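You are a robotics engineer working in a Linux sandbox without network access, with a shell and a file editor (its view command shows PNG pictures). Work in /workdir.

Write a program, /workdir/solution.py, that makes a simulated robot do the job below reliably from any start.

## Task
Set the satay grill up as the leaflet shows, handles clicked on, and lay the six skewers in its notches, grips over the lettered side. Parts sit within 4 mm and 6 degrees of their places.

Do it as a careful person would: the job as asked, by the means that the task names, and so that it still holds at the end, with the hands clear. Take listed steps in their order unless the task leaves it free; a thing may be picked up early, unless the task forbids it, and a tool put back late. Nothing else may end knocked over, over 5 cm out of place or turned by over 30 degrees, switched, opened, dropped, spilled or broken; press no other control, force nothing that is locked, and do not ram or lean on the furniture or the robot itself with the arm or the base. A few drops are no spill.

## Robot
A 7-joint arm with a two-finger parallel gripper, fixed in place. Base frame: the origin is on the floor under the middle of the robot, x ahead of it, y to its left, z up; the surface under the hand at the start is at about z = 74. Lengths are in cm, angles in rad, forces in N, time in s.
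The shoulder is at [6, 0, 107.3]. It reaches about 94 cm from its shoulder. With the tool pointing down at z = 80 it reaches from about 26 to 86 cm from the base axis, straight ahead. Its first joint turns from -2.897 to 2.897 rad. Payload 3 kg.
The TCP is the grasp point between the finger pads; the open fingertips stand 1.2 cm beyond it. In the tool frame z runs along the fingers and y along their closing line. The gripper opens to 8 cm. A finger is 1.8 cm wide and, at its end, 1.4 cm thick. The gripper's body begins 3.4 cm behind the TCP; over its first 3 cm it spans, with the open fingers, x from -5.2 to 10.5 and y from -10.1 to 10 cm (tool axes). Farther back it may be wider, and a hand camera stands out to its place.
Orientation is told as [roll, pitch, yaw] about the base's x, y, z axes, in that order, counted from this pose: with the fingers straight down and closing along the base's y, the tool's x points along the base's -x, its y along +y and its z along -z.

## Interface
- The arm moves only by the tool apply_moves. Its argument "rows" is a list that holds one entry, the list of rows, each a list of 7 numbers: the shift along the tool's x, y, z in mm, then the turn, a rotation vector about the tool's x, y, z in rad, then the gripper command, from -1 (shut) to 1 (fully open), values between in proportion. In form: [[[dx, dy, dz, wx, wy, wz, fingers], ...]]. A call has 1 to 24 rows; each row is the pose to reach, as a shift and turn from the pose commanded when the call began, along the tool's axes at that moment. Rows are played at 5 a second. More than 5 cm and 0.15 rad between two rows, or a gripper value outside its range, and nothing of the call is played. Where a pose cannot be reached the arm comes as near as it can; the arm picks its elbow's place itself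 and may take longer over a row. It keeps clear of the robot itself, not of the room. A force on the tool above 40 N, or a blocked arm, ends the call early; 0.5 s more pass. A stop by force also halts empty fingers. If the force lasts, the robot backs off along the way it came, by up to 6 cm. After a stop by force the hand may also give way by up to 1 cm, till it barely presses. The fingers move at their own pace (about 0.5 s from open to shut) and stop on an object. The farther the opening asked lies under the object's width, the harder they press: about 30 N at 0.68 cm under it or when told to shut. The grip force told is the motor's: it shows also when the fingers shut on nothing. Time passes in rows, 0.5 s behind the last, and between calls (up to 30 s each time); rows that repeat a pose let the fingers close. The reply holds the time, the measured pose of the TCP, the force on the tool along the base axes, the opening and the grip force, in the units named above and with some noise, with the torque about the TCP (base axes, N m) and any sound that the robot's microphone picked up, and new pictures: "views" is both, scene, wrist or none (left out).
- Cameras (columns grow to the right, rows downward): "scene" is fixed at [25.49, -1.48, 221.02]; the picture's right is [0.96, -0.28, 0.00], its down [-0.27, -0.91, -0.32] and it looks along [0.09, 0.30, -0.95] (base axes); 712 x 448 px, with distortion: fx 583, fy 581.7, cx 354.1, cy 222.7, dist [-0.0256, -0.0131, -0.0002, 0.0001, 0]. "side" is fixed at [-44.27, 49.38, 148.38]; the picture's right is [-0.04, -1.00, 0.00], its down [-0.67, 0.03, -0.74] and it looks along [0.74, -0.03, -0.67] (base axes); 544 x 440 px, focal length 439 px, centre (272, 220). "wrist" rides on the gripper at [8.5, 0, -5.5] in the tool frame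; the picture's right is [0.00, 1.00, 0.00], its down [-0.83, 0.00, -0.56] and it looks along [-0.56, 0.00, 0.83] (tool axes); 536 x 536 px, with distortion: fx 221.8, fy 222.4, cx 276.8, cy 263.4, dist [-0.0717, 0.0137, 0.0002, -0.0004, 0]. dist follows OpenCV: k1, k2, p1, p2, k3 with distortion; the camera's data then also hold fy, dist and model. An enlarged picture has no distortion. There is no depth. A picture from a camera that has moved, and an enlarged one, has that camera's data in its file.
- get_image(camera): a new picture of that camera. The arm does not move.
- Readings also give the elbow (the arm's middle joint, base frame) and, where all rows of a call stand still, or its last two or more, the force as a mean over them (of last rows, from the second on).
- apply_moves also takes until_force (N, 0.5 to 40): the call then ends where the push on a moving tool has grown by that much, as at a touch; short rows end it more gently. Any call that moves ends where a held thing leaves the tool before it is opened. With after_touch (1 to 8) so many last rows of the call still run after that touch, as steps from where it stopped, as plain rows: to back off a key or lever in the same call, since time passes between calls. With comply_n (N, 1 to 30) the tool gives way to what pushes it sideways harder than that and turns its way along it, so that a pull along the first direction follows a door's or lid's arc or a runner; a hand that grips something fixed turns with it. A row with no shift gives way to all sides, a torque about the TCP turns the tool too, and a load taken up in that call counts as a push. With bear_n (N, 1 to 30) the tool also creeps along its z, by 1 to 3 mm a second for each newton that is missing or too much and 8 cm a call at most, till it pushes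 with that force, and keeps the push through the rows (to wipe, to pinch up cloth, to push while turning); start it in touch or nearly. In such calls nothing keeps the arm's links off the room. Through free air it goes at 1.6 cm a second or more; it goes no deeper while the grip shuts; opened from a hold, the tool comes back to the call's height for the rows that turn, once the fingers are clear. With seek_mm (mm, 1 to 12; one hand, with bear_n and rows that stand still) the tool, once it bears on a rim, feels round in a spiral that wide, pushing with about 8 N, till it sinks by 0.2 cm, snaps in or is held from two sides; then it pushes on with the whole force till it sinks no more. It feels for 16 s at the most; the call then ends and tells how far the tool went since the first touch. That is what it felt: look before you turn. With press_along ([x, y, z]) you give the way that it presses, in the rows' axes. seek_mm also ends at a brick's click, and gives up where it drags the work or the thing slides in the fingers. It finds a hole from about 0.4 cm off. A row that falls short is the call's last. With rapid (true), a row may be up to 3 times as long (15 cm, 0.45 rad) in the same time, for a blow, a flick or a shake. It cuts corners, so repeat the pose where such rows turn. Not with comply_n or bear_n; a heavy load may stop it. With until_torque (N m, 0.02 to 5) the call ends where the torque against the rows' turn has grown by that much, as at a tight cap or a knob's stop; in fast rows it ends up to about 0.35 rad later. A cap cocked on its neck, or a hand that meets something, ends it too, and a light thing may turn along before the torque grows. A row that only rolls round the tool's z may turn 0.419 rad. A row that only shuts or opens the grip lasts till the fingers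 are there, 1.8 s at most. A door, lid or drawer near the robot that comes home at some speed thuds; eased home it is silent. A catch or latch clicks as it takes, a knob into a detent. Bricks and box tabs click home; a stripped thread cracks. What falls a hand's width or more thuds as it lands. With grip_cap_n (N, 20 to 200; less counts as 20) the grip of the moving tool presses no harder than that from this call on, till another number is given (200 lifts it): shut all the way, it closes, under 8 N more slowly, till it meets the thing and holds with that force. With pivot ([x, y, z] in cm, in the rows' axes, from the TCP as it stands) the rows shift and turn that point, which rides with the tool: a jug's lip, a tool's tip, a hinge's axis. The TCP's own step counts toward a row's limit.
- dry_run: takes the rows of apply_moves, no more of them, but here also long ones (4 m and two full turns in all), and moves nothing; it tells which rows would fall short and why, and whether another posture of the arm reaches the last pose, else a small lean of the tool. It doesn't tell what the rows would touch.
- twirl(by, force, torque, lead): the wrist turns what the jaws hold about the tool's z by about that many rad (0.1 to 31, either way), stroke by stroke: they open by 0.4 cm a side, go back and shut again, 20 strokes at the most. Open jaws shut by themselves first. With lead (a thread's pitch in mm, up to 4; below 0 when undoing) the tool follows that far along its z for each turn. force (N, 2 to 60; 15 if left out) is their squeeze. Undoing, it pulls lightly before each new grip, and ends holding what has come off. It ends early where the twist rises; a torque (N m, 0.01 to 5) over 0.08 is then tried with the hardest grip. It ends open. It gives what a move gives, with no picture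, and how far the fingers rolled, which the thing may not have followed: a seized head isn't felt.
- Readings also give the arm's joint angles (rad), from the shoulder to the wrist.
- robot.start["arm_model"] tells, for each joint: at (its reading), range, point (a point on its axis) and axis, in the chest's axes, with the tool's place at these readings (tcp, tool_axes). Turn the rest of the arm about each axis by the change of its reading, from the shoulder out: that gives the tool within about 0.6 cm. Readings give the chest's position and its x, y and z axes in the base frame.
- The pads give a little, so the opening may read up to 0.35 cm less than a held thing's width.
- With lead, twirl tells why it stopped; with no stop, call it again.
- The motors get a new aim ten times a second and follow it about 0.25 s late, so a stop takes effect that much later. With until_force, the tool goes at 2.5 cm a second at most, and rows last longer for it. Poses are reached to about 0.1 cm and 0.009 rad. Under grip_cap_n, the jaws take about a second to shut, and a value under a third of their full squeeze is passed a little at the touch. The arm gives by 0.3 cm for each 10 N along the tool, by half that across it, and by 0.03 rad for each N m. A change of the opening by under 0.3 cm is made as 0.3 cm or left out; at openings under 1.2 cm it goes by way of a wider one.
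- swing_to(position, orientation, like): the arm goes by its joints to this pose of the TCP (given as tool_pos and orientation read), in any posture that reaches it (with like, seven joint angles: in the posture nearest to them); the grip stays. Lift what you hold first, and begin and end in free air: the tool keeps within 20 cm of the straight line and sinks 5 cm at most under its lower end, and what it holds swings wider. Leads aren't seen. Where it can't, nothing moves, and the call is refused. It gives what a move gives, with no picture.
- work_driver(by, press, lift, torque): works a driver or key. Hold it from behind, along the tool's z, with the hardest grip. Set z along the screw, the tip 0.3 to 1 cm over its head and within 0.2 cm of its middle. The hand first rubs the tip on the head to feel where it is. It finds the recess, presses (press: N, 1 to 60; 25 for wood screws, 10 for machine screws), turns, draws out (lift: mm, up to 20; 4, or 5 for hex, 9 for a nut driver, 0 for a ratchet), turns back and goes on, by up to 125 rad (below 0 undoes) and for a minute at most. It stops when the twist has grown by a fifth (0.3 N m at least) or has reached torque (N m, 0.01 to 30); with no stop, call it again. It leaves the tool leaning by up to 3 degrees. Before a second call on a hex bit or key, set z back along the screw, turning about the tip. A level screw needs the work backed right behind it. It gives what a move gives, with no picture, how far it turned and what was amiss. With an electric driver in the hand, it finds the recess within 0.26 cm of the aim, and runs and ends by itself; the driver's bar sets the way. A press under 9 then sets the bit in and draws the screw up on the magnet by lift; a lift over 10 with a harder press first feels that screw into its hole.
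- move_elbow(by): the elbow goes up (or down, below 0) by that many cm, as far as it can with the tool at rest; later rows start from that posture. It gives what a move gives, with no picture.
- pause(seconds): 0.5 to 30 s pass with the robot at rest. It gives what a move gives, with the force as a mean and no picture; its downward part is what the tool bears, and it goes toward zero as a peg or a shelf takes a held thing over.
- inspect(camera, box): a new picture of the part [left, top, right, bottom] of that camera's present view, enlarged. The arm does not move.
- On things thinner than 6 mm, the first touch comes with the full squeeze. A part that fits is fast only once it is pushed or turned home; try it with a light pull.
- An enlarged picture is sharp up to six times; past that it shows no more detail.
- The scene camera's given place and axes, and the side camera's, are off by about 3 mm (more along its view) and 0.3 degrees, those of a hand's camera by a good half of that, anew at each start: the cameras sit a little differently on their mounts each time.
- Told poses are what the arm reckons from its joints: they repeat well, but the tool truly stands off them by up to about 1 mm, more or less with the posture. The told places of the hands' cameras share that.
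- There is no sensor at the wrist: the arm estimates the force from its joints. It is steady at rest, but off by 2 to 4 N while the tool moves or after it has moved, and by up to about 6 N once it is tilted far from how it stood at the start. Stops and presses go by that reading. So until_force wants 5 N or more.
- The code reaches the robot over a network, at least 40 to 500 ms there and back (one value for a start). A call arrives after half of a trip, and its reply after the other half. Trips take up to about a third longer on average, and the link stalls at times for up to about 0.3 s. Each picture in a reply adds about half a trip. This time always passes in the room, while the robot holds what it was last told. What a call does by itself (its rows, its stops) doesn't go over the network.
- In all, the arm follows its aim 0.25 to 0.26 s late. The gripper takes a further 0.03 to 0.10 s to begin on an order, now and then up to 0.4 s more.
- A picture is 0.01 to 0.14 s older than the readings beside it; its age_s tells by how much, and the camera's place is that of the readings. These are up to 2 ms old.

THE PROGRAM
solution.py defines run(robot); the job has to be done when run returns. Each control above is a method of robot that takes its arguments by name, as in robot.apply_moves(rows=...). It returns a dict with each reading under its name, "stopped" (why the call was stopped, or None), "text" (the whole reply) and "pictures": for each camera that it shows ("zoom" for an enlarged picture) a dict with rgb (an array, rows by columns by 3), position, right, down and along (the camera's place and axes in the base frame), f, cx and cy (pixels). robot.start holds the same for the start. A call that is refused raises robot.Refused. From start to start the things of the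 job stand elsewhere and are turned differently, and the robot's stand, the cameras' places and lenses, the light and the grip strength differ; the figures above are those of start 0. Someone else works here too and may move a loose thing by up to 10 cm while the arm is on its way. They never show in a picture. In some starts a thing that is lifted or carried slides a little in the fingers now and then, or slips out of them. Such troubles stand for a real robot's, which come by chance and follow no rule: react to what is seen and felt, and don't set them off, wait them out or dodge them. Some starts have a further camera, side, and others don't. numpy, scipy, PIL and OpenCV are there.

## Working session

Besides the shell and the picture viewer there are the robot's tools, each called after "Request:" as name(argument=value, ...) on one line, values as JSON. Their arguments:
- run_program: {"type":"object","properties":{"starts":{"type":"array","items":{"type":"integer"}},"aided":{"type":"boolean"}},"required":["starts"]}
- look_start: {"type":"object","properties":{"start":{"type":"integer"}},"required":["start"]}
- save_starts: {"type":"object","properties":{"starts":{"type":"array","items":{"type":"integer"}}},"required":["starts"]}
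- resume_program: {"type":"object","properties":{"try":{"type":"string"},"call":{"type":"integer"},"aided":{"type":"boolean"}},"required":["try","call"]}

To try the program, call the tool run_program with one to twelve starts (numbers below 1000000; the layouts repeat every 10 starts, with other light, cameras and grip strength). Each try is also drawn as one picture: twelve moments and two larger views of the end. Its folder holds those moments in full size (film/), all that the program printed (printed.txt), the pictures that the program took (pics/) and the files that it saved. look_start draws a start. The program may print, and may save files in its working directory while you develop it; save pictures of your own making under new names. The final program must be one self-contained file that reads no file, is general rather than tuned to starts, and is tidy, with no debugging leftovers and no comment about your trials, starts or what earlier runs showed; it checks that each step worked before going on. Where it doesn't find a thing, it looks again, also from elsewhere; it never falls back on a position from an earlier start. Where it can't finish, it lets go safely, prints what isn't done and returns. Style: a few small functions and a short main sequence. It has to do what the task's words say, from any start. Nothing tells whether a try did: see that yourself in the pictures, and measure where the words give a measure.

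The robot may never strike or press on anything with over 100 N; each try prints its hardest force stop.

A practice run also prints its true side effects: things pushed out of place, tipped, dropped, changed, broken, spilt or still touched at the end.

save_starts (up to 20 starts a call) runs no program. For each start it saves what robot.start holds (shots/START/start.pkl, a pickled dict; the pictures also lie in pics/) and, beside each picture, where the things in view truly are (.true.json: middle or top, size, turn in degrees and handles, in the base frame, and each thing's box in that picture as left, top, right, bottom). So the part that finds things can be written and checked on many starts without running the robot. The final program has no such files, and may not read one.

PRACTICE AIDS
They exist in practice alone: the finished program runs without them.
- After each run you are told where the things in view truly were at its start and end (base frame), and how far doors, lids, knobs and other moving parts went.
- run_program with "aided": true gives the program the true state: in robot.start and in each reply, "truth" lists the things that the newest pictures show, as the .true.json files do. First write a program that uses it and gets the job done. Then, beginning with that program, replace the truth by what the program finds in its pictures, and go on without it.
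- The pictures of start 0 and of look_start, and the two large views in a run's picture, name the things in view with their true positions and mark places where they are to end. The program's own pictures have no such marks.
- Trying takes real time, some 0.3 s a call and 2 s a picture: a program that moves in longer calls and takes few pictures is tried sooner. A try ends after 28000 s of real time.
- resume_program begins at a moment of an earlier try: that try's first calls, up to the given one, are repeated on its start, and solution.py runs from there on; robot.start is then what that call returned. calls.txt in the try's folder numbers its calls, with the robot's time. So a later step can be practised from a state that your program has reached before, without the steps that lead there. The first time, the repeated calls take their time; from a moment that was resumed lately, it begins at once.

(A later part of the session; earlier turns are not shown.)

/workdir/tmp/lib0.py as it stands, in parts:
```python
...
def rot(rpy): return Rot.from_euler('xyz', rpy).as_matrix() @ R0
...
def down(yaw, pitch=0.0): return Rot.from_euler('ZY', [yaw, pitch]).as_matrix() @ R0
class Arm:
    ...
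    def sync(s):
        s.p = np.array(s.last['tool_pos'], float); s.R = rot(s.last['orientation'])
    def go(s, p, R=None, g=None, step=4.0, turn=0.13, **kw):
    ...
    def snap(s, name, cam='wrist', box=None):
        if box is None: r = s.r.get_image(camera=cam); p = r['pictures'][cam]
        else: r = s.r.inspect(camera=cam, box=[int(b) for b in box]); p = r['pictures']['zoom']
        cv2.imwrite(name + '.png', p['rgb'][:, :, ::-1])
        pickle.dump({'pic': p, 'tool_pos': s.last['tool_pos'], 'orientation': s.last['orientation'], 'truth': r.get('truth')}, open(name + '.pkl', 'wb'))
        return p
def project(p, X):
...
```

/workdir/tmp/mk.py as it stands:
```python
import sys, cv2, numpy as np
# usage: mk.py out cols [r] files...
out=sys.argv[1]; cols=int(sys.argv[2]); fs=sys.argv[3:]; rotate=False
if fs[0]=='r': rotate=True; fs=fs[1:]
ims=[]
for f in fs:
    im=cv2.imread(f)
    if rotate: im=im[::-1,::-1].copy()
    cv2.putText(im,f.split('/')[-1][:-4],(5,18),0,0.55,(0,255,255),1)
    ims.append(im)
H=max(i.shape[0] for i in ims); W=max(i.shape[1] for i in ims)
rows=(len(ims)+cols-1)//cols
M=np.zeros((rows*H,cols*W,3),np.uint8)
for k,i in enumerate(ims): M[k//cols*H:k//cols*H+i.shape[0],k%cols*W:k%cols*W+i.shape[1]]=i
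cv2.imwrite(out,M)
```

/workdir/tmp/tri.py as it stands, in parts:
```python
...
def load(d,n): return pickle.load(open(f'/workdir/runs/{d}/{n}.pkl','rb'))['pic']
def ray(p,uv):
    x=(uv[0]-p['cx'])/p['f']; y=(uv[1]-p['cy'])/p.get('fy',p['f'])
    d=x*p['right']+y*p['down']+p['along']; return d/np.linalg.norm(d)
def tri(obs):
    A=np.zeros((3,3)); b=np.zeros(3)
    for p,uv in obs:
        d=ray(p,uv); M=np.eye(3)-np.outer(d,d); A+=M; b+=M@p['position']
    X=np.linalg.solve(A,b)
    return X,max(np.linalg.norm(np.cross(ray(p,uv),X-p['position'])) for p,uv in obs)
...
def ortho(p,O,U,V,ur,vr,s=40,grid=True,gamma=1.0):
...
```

View /workdir/tmp/a.png

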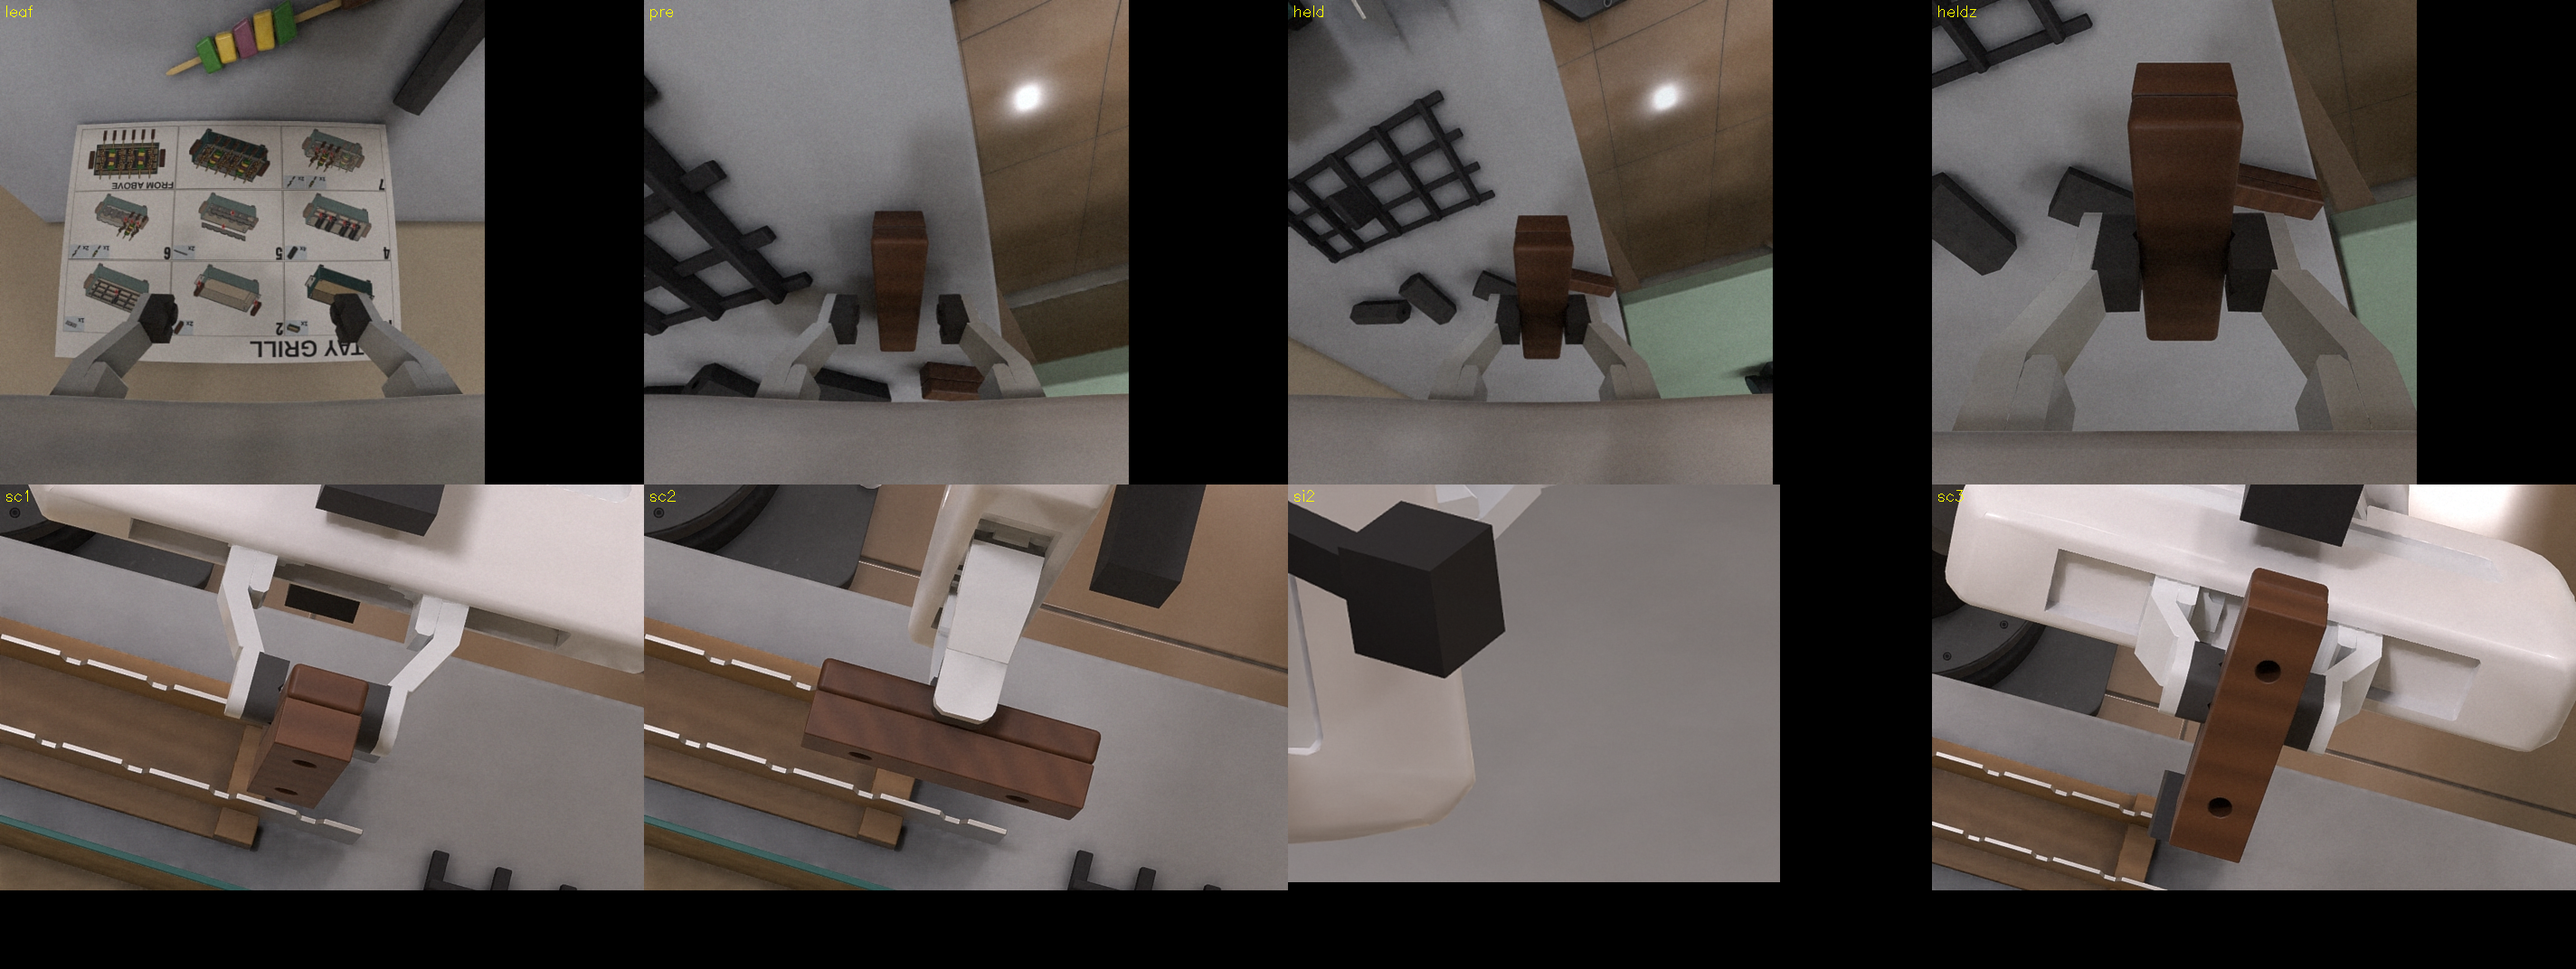

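```bash
cd /workdir/tmp; cat > t3.py <<'E'
from tri import *
D='005_start3'
# leaflet plane by matching two stand points
sift=cv2.SIFT_create()
def feats(p):
    k,d=sift.detectAndCompute(cv2.cvtColor(p['rgb'],cv2.COLOR_RGB2GRAY),None); return np.array([x.pt for x in k]),d
pts=[]
for i in range(3):
  for j in range(3):
    a=load('004_start3',f'pan{i}{j}'); b=load(D,f'pan{i}{j}')
    ka,da=feats(a); kb,db=feats(b)
    for m,n in cv2.BFMatcher().knnMatch(da,db,k=2):
        if m.distance<0.55*n.distance:
            X,e=tri([(a,ka[m.queryIdx]),(b,kb[m.trainIdx])])
            if e<0.05: pts.append(X)
pts=np.array(pts); keep=np.ones(len(pts),bool)
for it in range(8):
    c=pts[keep].mean(0); n=np.linalg.svd(pts[keep]-c)[2][2]; r=(pts-c)@n; keep=abs(r)<max(0.15,2*np.std(r[keep]))
if n[2]<0:n=-n
print(len(pts),keep.sum(),c,n,np.std(r[keep]))
U=np.cross([0,0,1],n);U/=np.linalg.norm(U); V=np.cross(n,U); print(U,V)
def pan(name,uv,h=(6,4),s=120):
    p=load(D,name); d=ray(p,uv); X=p['position']+d*((c-p['position'])@n)/(d@n)
    return ortho(p,X,U,V,(-h[0],h[0]),(-h[1],h[1]),s,grid=False,gamma=0.7)
cv2.imwrite('p_above.png',pan('pan00',(235,345),(5.5,3.8),130))
cv2.imwrite('p_4.png',pan('pan12',(280,370),(5,3.5),140))
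cv2.imwrite('p_leaf.png',ortho(load(D,'leaf'),c,U,V,(-25,25),(-20,20),20))
E
python3 t3.py
```

```text
1680 1338 [82.64351957  7.34810825 82.99047498] [-0.86697683 -0.00625508  0.49830919] 0.06799277800728251
[ 0.00721463 -0.99997397  0.        ] [0.49829623 0.00359512 0.86699939]
```

View /workdir/tmp/p_above.png

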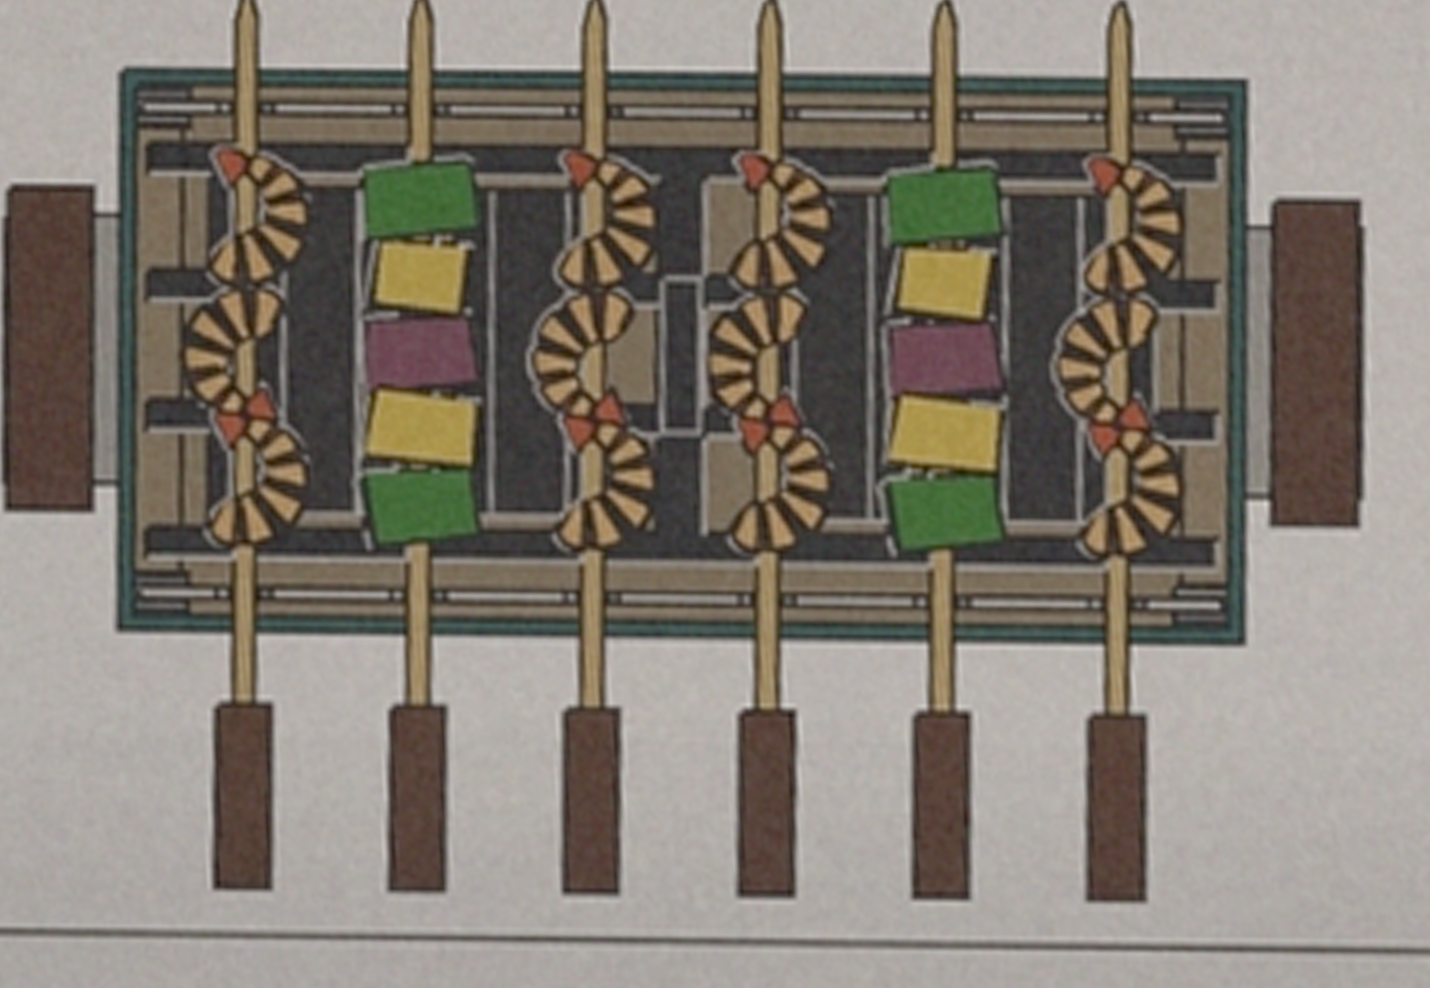

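View /workdir/tmp/p_4.png

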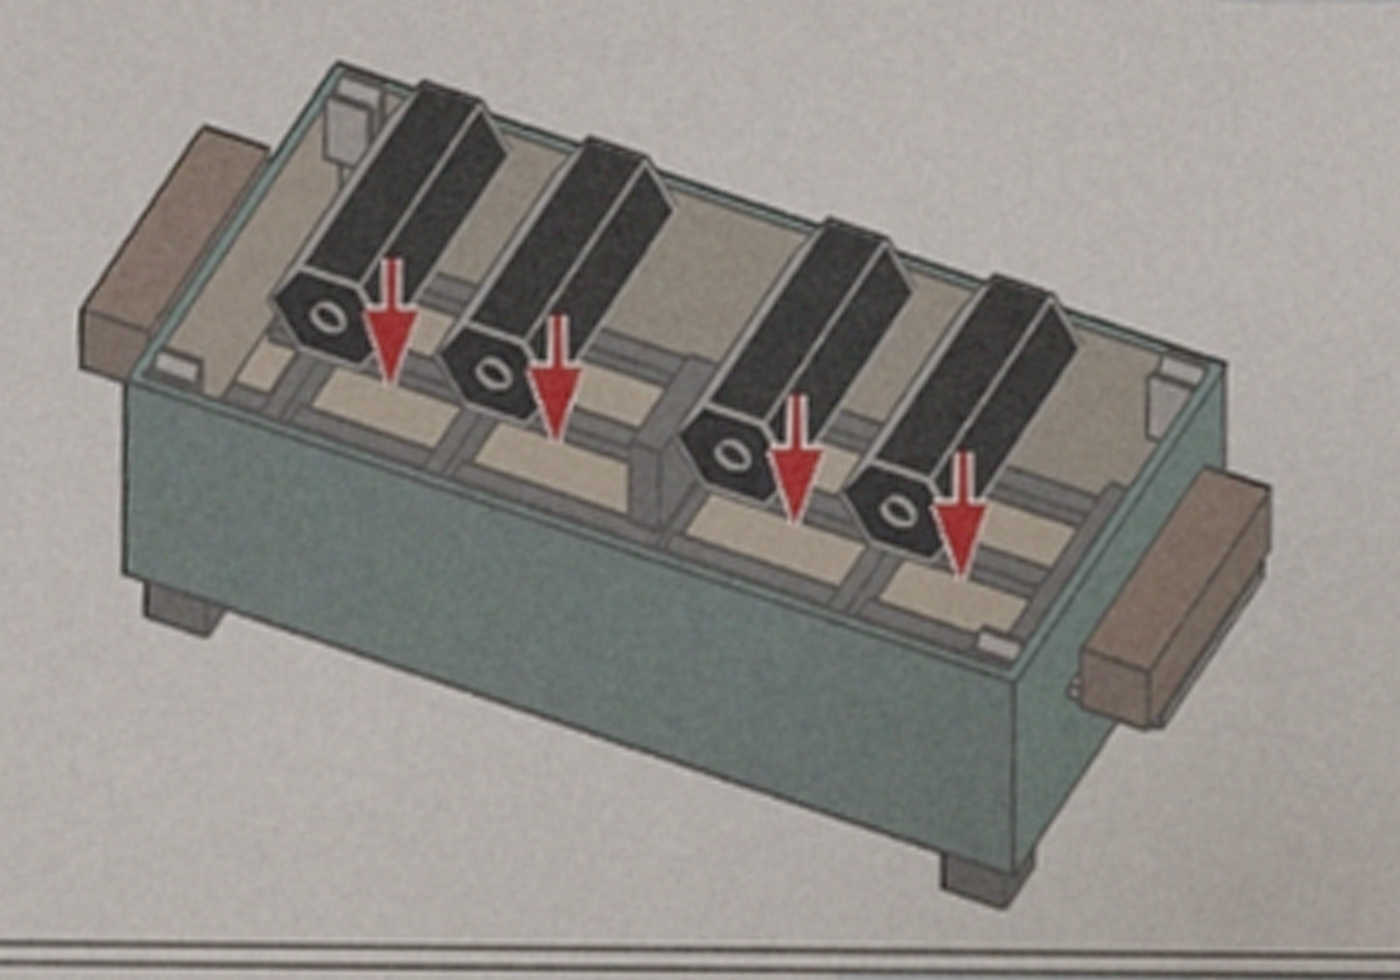

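```bash
cd /workdir; cat tmp/lib0.py > solution.py; cat >> solution.py <<'E'
def pr(a,t): l=a.last; print(t,l['tool_pos'],l['force'],l['opening'],l['stopped'])
def run(robot):
    a = Arm(robot)
    # push the stand toward the robot, closing line along the rail, camera toward the robot
    a.go([41.8,18,95], down(0,-0.3), g=0.0)
    a.go([41.5,18,77], step=1.5, until_force=10); pr(a,'down')
    a.snap('s0')
    for i in range(4):
        a.go(a.p+[-1.2,0,0], step=0.4, until_force=15); pr(a,'push')
    a.snap('s1')
    a.go(a.p+[0.5,0,0]); a.go([a.p[0],a.p[1],95])
    # drag a log by its top
    a.go([56.3,57.9,90], down(np.radians(5)), g=-1)
    a.go([56.3,57.9,79.5])
    a.go([56.3,57.9,77], step=0.3, until_force=6); pr(a,'touch')
    a.go(a.p+[-4,0,0], step=0.5, bear_n=6); pr(a,'drag'); a.sync()
    a.go(a.p+[0,0,12])
    a.go([50,-5,100], down(0))
    a.go([60.6,-30.6,90], down(0))
    a.go([60.6,-30.6,78.5], down(0))
    a.go([60.6,-30.6,76], step=0.3, until_force=6); pr(a,'touch')
    a.go(a.p+[-2,3,0], step=0.5, bear_n=6); pr(a,'drag'); a.sync()
    a.go(a.p+[0,0,12])
E
```

```text
(no output)
```

Request:
run_program(starts=[3], aided=true)

```text
start 3: the program ran to its end; ended at 41 s after 21 calls; force stops 1, the hardest at 40 N; side effects: none; picture: runs/006_start3/film.png
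truly, at the start (base frame, cm): grill firebox middle [52.0, 14.6, 79.1], turned -92.0 degrees; fire grate middle [53.0, 41.7, 76.2], turned 0.0 degrees; charcoal log middle [44.5, 60.5, 75.7], turned -143.0 degrees; charcoal log middle [71.4, 32.0, 75.7], turned 77.0 degrees; charcoal log middle [56.3, 57.9, 75.7], turned -175.0 degrees; charcoal log middle [66.7, 57.7, 75.7], turned 74.0 degrees; notched rail middle [35.3, 18.3, 76.3], turned -91.0 degrees; notched rail middle [39.7, 18.2, 76.3], turned -91.0 degrees; shrimp skewer middle [36.0, -12.8, 75.5], turned 2.0 degrees; vegetable skewer middle [69.2, 13.7, 74.8], turned -163.0 degrees; shrimp skewer middle [42.3, -18.3, 75.5], turned -3.0 degrees; shrimp skewer middle [47.4, -18.5, 75.5], turned -3.0 degrees; vegetable skewer middle [60.3, -21.4, 75.6], turned 2.0 degrees; shrimp skewer middle [52.5, -18.7, 75.5], turned -3.0 degrees; grill handle middle [34.4, 48.6, 75.2], turned -21.0 degrees; grill handle middle [33.1, 63.1, 75.2], turned 53.0 degrees
truly, at the end (base frame, cm): grill firebox middle [52.0, 14.6, 79.1], turned -92.0 degrees; fire grate middle [53.0, 41.7, 76.2], turned 0.0 degrees; charcoal log middle [44.5, 60.5, 75.7], turned -143.0 degrees; charcoal log middle [71.4, 32.0, 75.7], turned 77.0 degrees; charcoal log middle [52.3, 58.3, 75.7], turned -175.0 degrees; charcoal log middle [66.7, 57.7, 75.7], turned 74.0 degrees; notched rail middle [31.9, 18.2, 76.3], turned -90.0 degrees; notched rail middle [36.0, 18.3, 76.3], turned -90.0 degrees; shrimp skewer middle [36.0, -12.8, 75.5], turned 2.0 degrees; vegetable skewer middle [69.2, 13.7, 74.8], turned -163.0 degrees; shrimp skewer middle [42.3, -18.3, 75.5], turned -3.0 degrees; shrimp skewer middle [47.4, -18.5, 75.5], turned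 -3.0 degrees; vegetable skewer middle [58.4, -18.4, 75.6], turned 1.0 degrees; shrimp skewer middle [52.5, -18.7, 75.5], turned -3.0 degrees; grill handle middle [34.4, 48.6, 75.2], turned -21.0 degrees; grill handle middle [33.1, 63.1, 75.2], turned 53.0 degrees
stopped stopped in row 13: the force on the tool changed by as much as was asked; the commanded pose now lies on the row's line, as far along as the tool got
down [41.51, 17.96, 78.26] [-0.4, -0.2, 2.5] 4.0 stopped in row 13: the force on the tool changed by as much as was asked; the commanded pose now lies on the row's line, as far along as the tool got
push [40.33, 18.02, 78.27] [1.6, -0.4, 1.3] 4.0 None
push [39.19, 18.05, 78.32] [3.5, 0.0, 4.9] 4.0 None
push [37.96, 18.06, 78.32] [3.5, -0.6, 1.6] 4.0 None
push [36.73, 18.04, 78.32] [2.5, -1.5, 0.1] 4.0 None
stopped stopped in row 2: the force on the tool passed its limit at 40 N (the readings are from after the stop); the commanded pose is now the measured one
stopped stopped in row 3: the force on the tool changed by as much as was asked; the commanded pose now lies on the row's line, as far along as the tool got
touch [56.53, 57.98, 78.61] [-0.4, -2.6, 2.4] 0.01 stopped in row 3: the force on the tool changed by as much as was asked; the commanded pose now lies on the row's line, as far along as the tool got
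drag [52.63, 58.01, 78.59] [2.0, -0.7, 6.6] 0.0 None
stopped stopped in row 5: the force on the tool changed by as much as was asked; the commanded pose now lies on the row's line, as far along as the tool got
touch [60.52, -30.68, 77.45] [3.0, 0.5, 3.2] 0.0 stopped in row 5: the force on the tool changed by as much as was asked; the commanded pose now lies on the row's line, as far along as the tool got
drag [58.52, -27.71, 77.44] [2.8, -1.8, 5.2] 0.0 None
```

```bash
cd /workdir; d=$(ls -d runs/*|tail -1); echo $d;  python3 tmp/mk.py tmp/a.png 2 $d/s0.png $d/s1.png
```

```text
runs/006_start3
```

View /workdir/tmp/a.png

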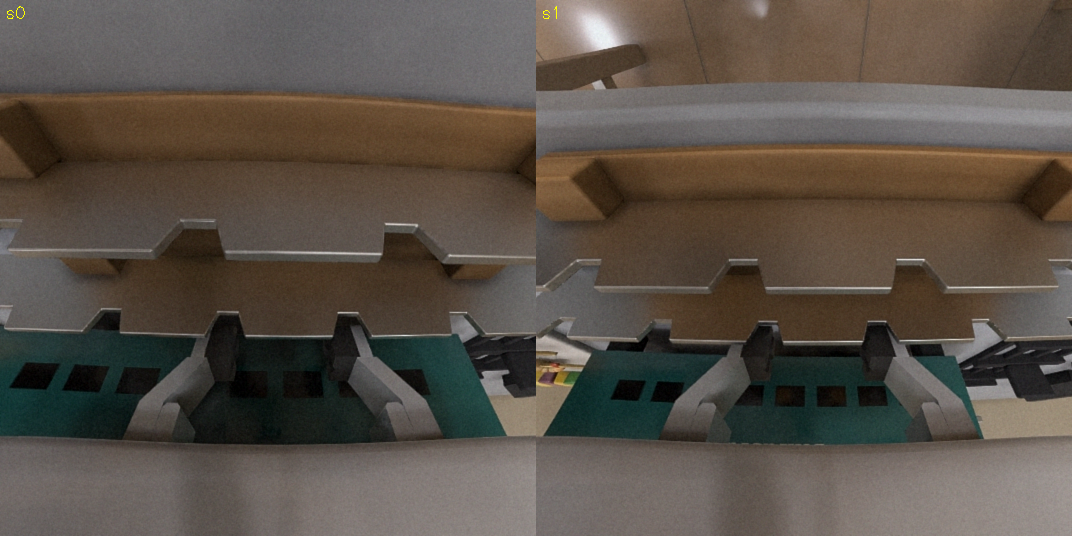

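```bash
cd /workdir; cat runs/006_start3/calls.txt | tr '\n' ';'; ls runs/006_start3/film; d=runs/006_start3/film; python3 tmp/mk.py tmp/a.png 2 $d/02* $d/03* $d/04* $d/05*
```

```text
1 1.4 s apply_moves;2 9.2 s apply_moves;3 9.3 s get_image;4 10.9 s apply_moves;5 12.3 s apply_moves;6 13.8 s apply_moves;7 15.2 s apply_moves;8 15.4 s get_image;9 16.3 s apply_moves;10 17.4 s apply_moves;11 20.6 s apply_moves;12 21.6 s apply_moves;13 22.9 s apply_moves;14 25.3 s apply_moves;15 26.6 s apply_moves;16 31.2 s apply_moves;17 33.5 s apply_moves;18 35.5 s apply_moves;19 37.2 s apply_moves;20 39.5 s apply_moves;21 40.9 s apply_moves;00_0s.png
01_9s.png
02_9s.png
03_15s.png
04_21s.png
05_21s.png
06_27s.png
07_27s.png
08_34s.png
09_39s.png
10_39s.png
11_41s.png
```

View /workdir/tmp/a.png

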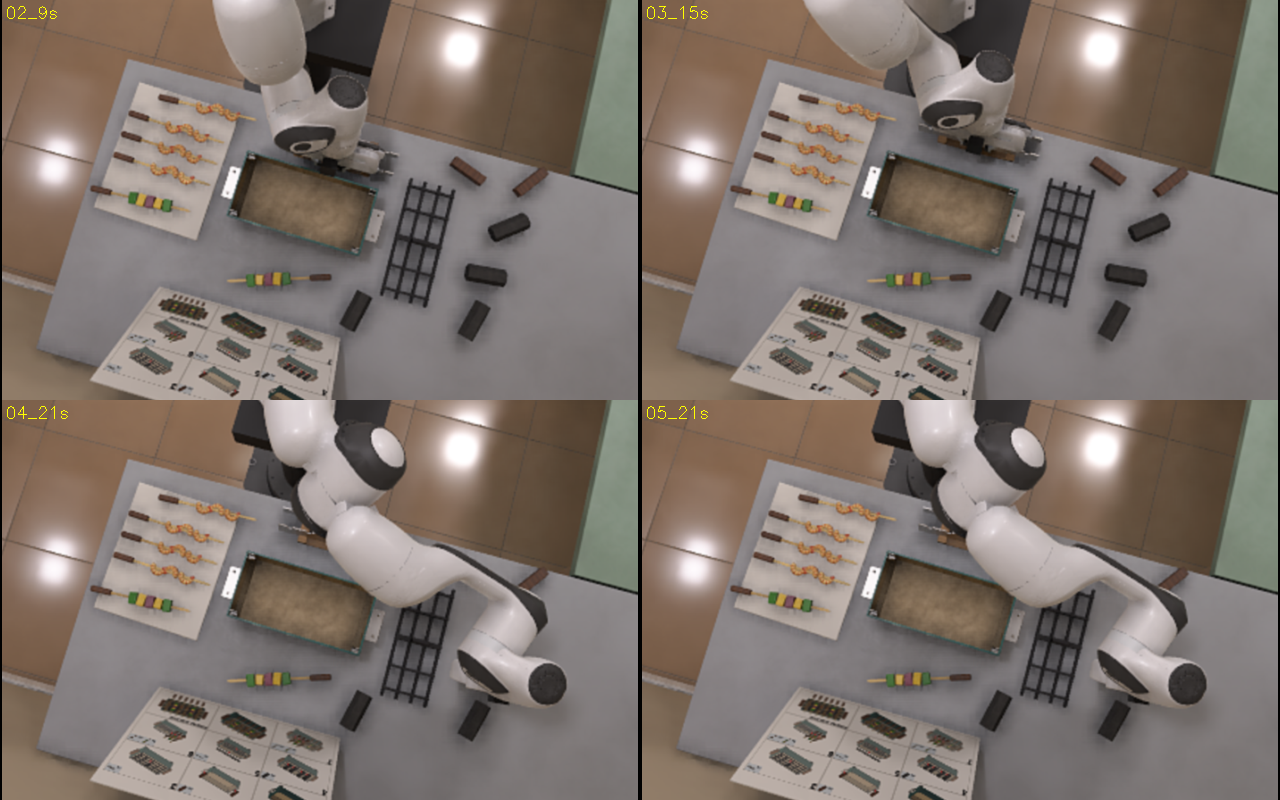

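```bash
cd /workdir; cat >> tmp/lib0.py <<'E'
def look(a, name, X, half, cam='wrist'):
    if cam=='wrist':
        p=dict(position=a.p+a.R@np.array([8.5,0,-5.5]), right=a.R@np.array([0,1.,0]), down=a.R@np.array([-0.827,0,-0.562]), along=a.R@np.array([-0.562,0,0.827]),f=221.8,cx=276.8,cy=263.4,dist=[-0.0717,0.0137,0,0,0])
    else: p=a.r.start['pictures'][cam]
    c = project(p, X)[0]
    d = (np.array(X)-p['position'])@p['along']
    h = half*p['f']/d
    H,W=a.r.start['pictures'][cam]['rgb'].shape[:2]
    return a.snap(name, cam, [max(0,c[0]-h), max(0,c[1]-h), min(W,c[0]+h), min(H,c[1]+h)])
def pr(a,t): l=a.last; print(t,l['tool_pos'],l['force'],l['opening'],l['stopped'])
E
cat tmp/lib0.py > solution.py; cat >> solution.py <<'E'
def run(robot):
    a = Arm(robot)
    a.go([55,20,118], down(0,0), g=-0.5)
    a.go([68,20,118], down(0,-1.57))
    c=lambda: a.p+a.R@np.array([0,0,-7.])
    look(a,'h0',c(),13,'scene')
    a.go(a.p,a.R@Rot.from_rotvec([0,0,-1.57]).as_matrix())
    look(a,'h1',c(),13,'scene'); look(a,'h1z',a.p,4,'scene')
    a.go(a.p,a.R@Rot.from_rotvec([0,0,-1.57]).as_matrix())
    look(a,'h2',c(),13,'scene'); look(a,'h2z',a.p,4,'scene')
    a.go(a.p,a.R@Rot.from_rotvec([0,0,3.0]).as_matrix())
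    a.go([55,20,118], down(0,0), g=1)
    # calibration views round the box
    k=0
    for yaw,p in [(0,[52,15,103]),(1.57,[52,13,105]),(3.1,[53,15,103]),(-1.3,[52,17,105]),(0,[52,2,93]),(0,[52,28,93]),(1.57,[52,2,93]),(1.57,[52,33,93]),(3.1,[53,28,93]),(3.1,[53,2,93])]:
        if abs(yaw-getattr(a,'y',0))>2.5: a.go([52,15,105],down((yaw+a.y)/2))
        a.y=yaw
        a.go(p,down(yaw)); a.snap(f'c{k}'); a.snap(f'cz{k}',box=[100,20,450,370]); k+=1
E
```

```text
(no output)
```

Request:
run_program(starts=[3], aided=true)

```text
start 3: the program ran to its end; ended at 60 s after 42 calls; force stops 0; side effects: none; picture: runs/007_start3/film.png
truly, at the start (base frame, cm): grill firebox middle [52.0, 14.6, 79.1], turned -92.0 degrees; fire grate middle [53.0, 41.7, 76.2], turned 0.0 degrees; charcoal log middle [44.5, 60.5, 75.7], turned -143.0 degrees; charcoal log middle [71.4, 32.0, 75.7], turned 77.0 degrees; charcoal log middle [56.3, 57.9, 75.7], turned -175.0 degrees; charcoal log middle [66.7, 57.7, 75.7], turned 74.0 degrees; notched rail middle [35.3, 18.3, 76.3], turned -91.0 degrees; notched rail middle [39.7, 18.2, 76.3], turned -91.0 degrees; shrimp skewer middle [36.0, -12.8, 75.5], turned 2.0 degrees; vegetable skewer middle [69.2, 13.7, 74.8], turned -163.0 degrees; shrimp skewer middle [42.3, -18.3, 75.5], turned -3.0 degrees; shrimp skewer middle [47.4, -18.5, 75.5], turned -3.0 degrees; vegetable skewer middle [60.3, -21.4, 75.6], turned 2.0 degrees; shrimp skewer middle [52.5, -18.7, 75.5], turned -3.0 degrees; grill handle middle [34.4, 48.6, 75.2], turned -21.0 degrees; grill handle middle [33.1, 63.1, 75.2], turned 53.0 degrees
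truly, at the end (base frame, cm): grill firebox middle [52.0, 14.6, 79.1], turned -92.0 degrees; fire grate middle [53.0, 41.7, 76.2], turned 0.0 degrees; charcoal log middle [44.5, 60.5, 75.7], turned -143.0 degrees; charcoal log middle [71.4, 32.0, 75.7], turned 77.0 degrees; charcoal log middle [56.3, 57.9, 75.7], turned -175.0 degrees; charcoal log middle [66.7, 57.7, 75.7], turned 74.0 degrees; notched rail middle [35.3, 18.3, 76.3], turned -91.0 degrees; notched rail middle [39.7, 18.2, 76.3], turned -91.0 degrees; shrimp skewer middle [36.0, -12.8, 75.5], turned 2.0 degrees; vegetable skewer middle [69.2, 13.7, 74.8], turned -163.0 degrees; shrimp skewer middle [42.3, -18.3, 75.5], turned -3.0 degrees; shrimp skewer middle [47.4, -18.5, 75.5], turned -3.0 degrees; vegetable skewer middle [60.3, -21.4, 75.6], turned 2.0 degrees; shrimp skewer middle [52.5, -18.7, 75.5], turned -3.0 degrees; grill handle middle [34.4, 48.6, 75.2], turned -21.0 degrees; grill handle middle [33.1, 63.1, 75.2], turned 53.0 degrees
```

```bash
cd /workdir/tmp; cat > t4.py <<'E'
from tri import *
import glob
D=sorted(glob.glob('../runs/*'))[-1].split('/')[-1]; print(D)
ims=[]
for n,u,r in [('h1',0,13),('h2',1,13),('h1z',0,4),('h2z',1,4)]:
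    d=pickle.load(open(f'../runs/{D}/{n}.pkl','rb')); R=rot(d['orientation'])
    ims.append(ortho(d['pic'],d['tool_pos'],R[:,u],-R[:,2],(-r,r),(-2,19) if r>5 else (-2,4.46),26 if r>5 else 84.5))
H=min(i.shape[0] for i in ims);W=min(i.shape[1] for i in ims); ims=[i[:H,:W] for i in ims]
cv2.imwrite('a.png',np.vstack([np.hstack(ims[:2]),np.hstack(ims[2:])]))
E
python3 t4.py
```

```text
007_start3
```

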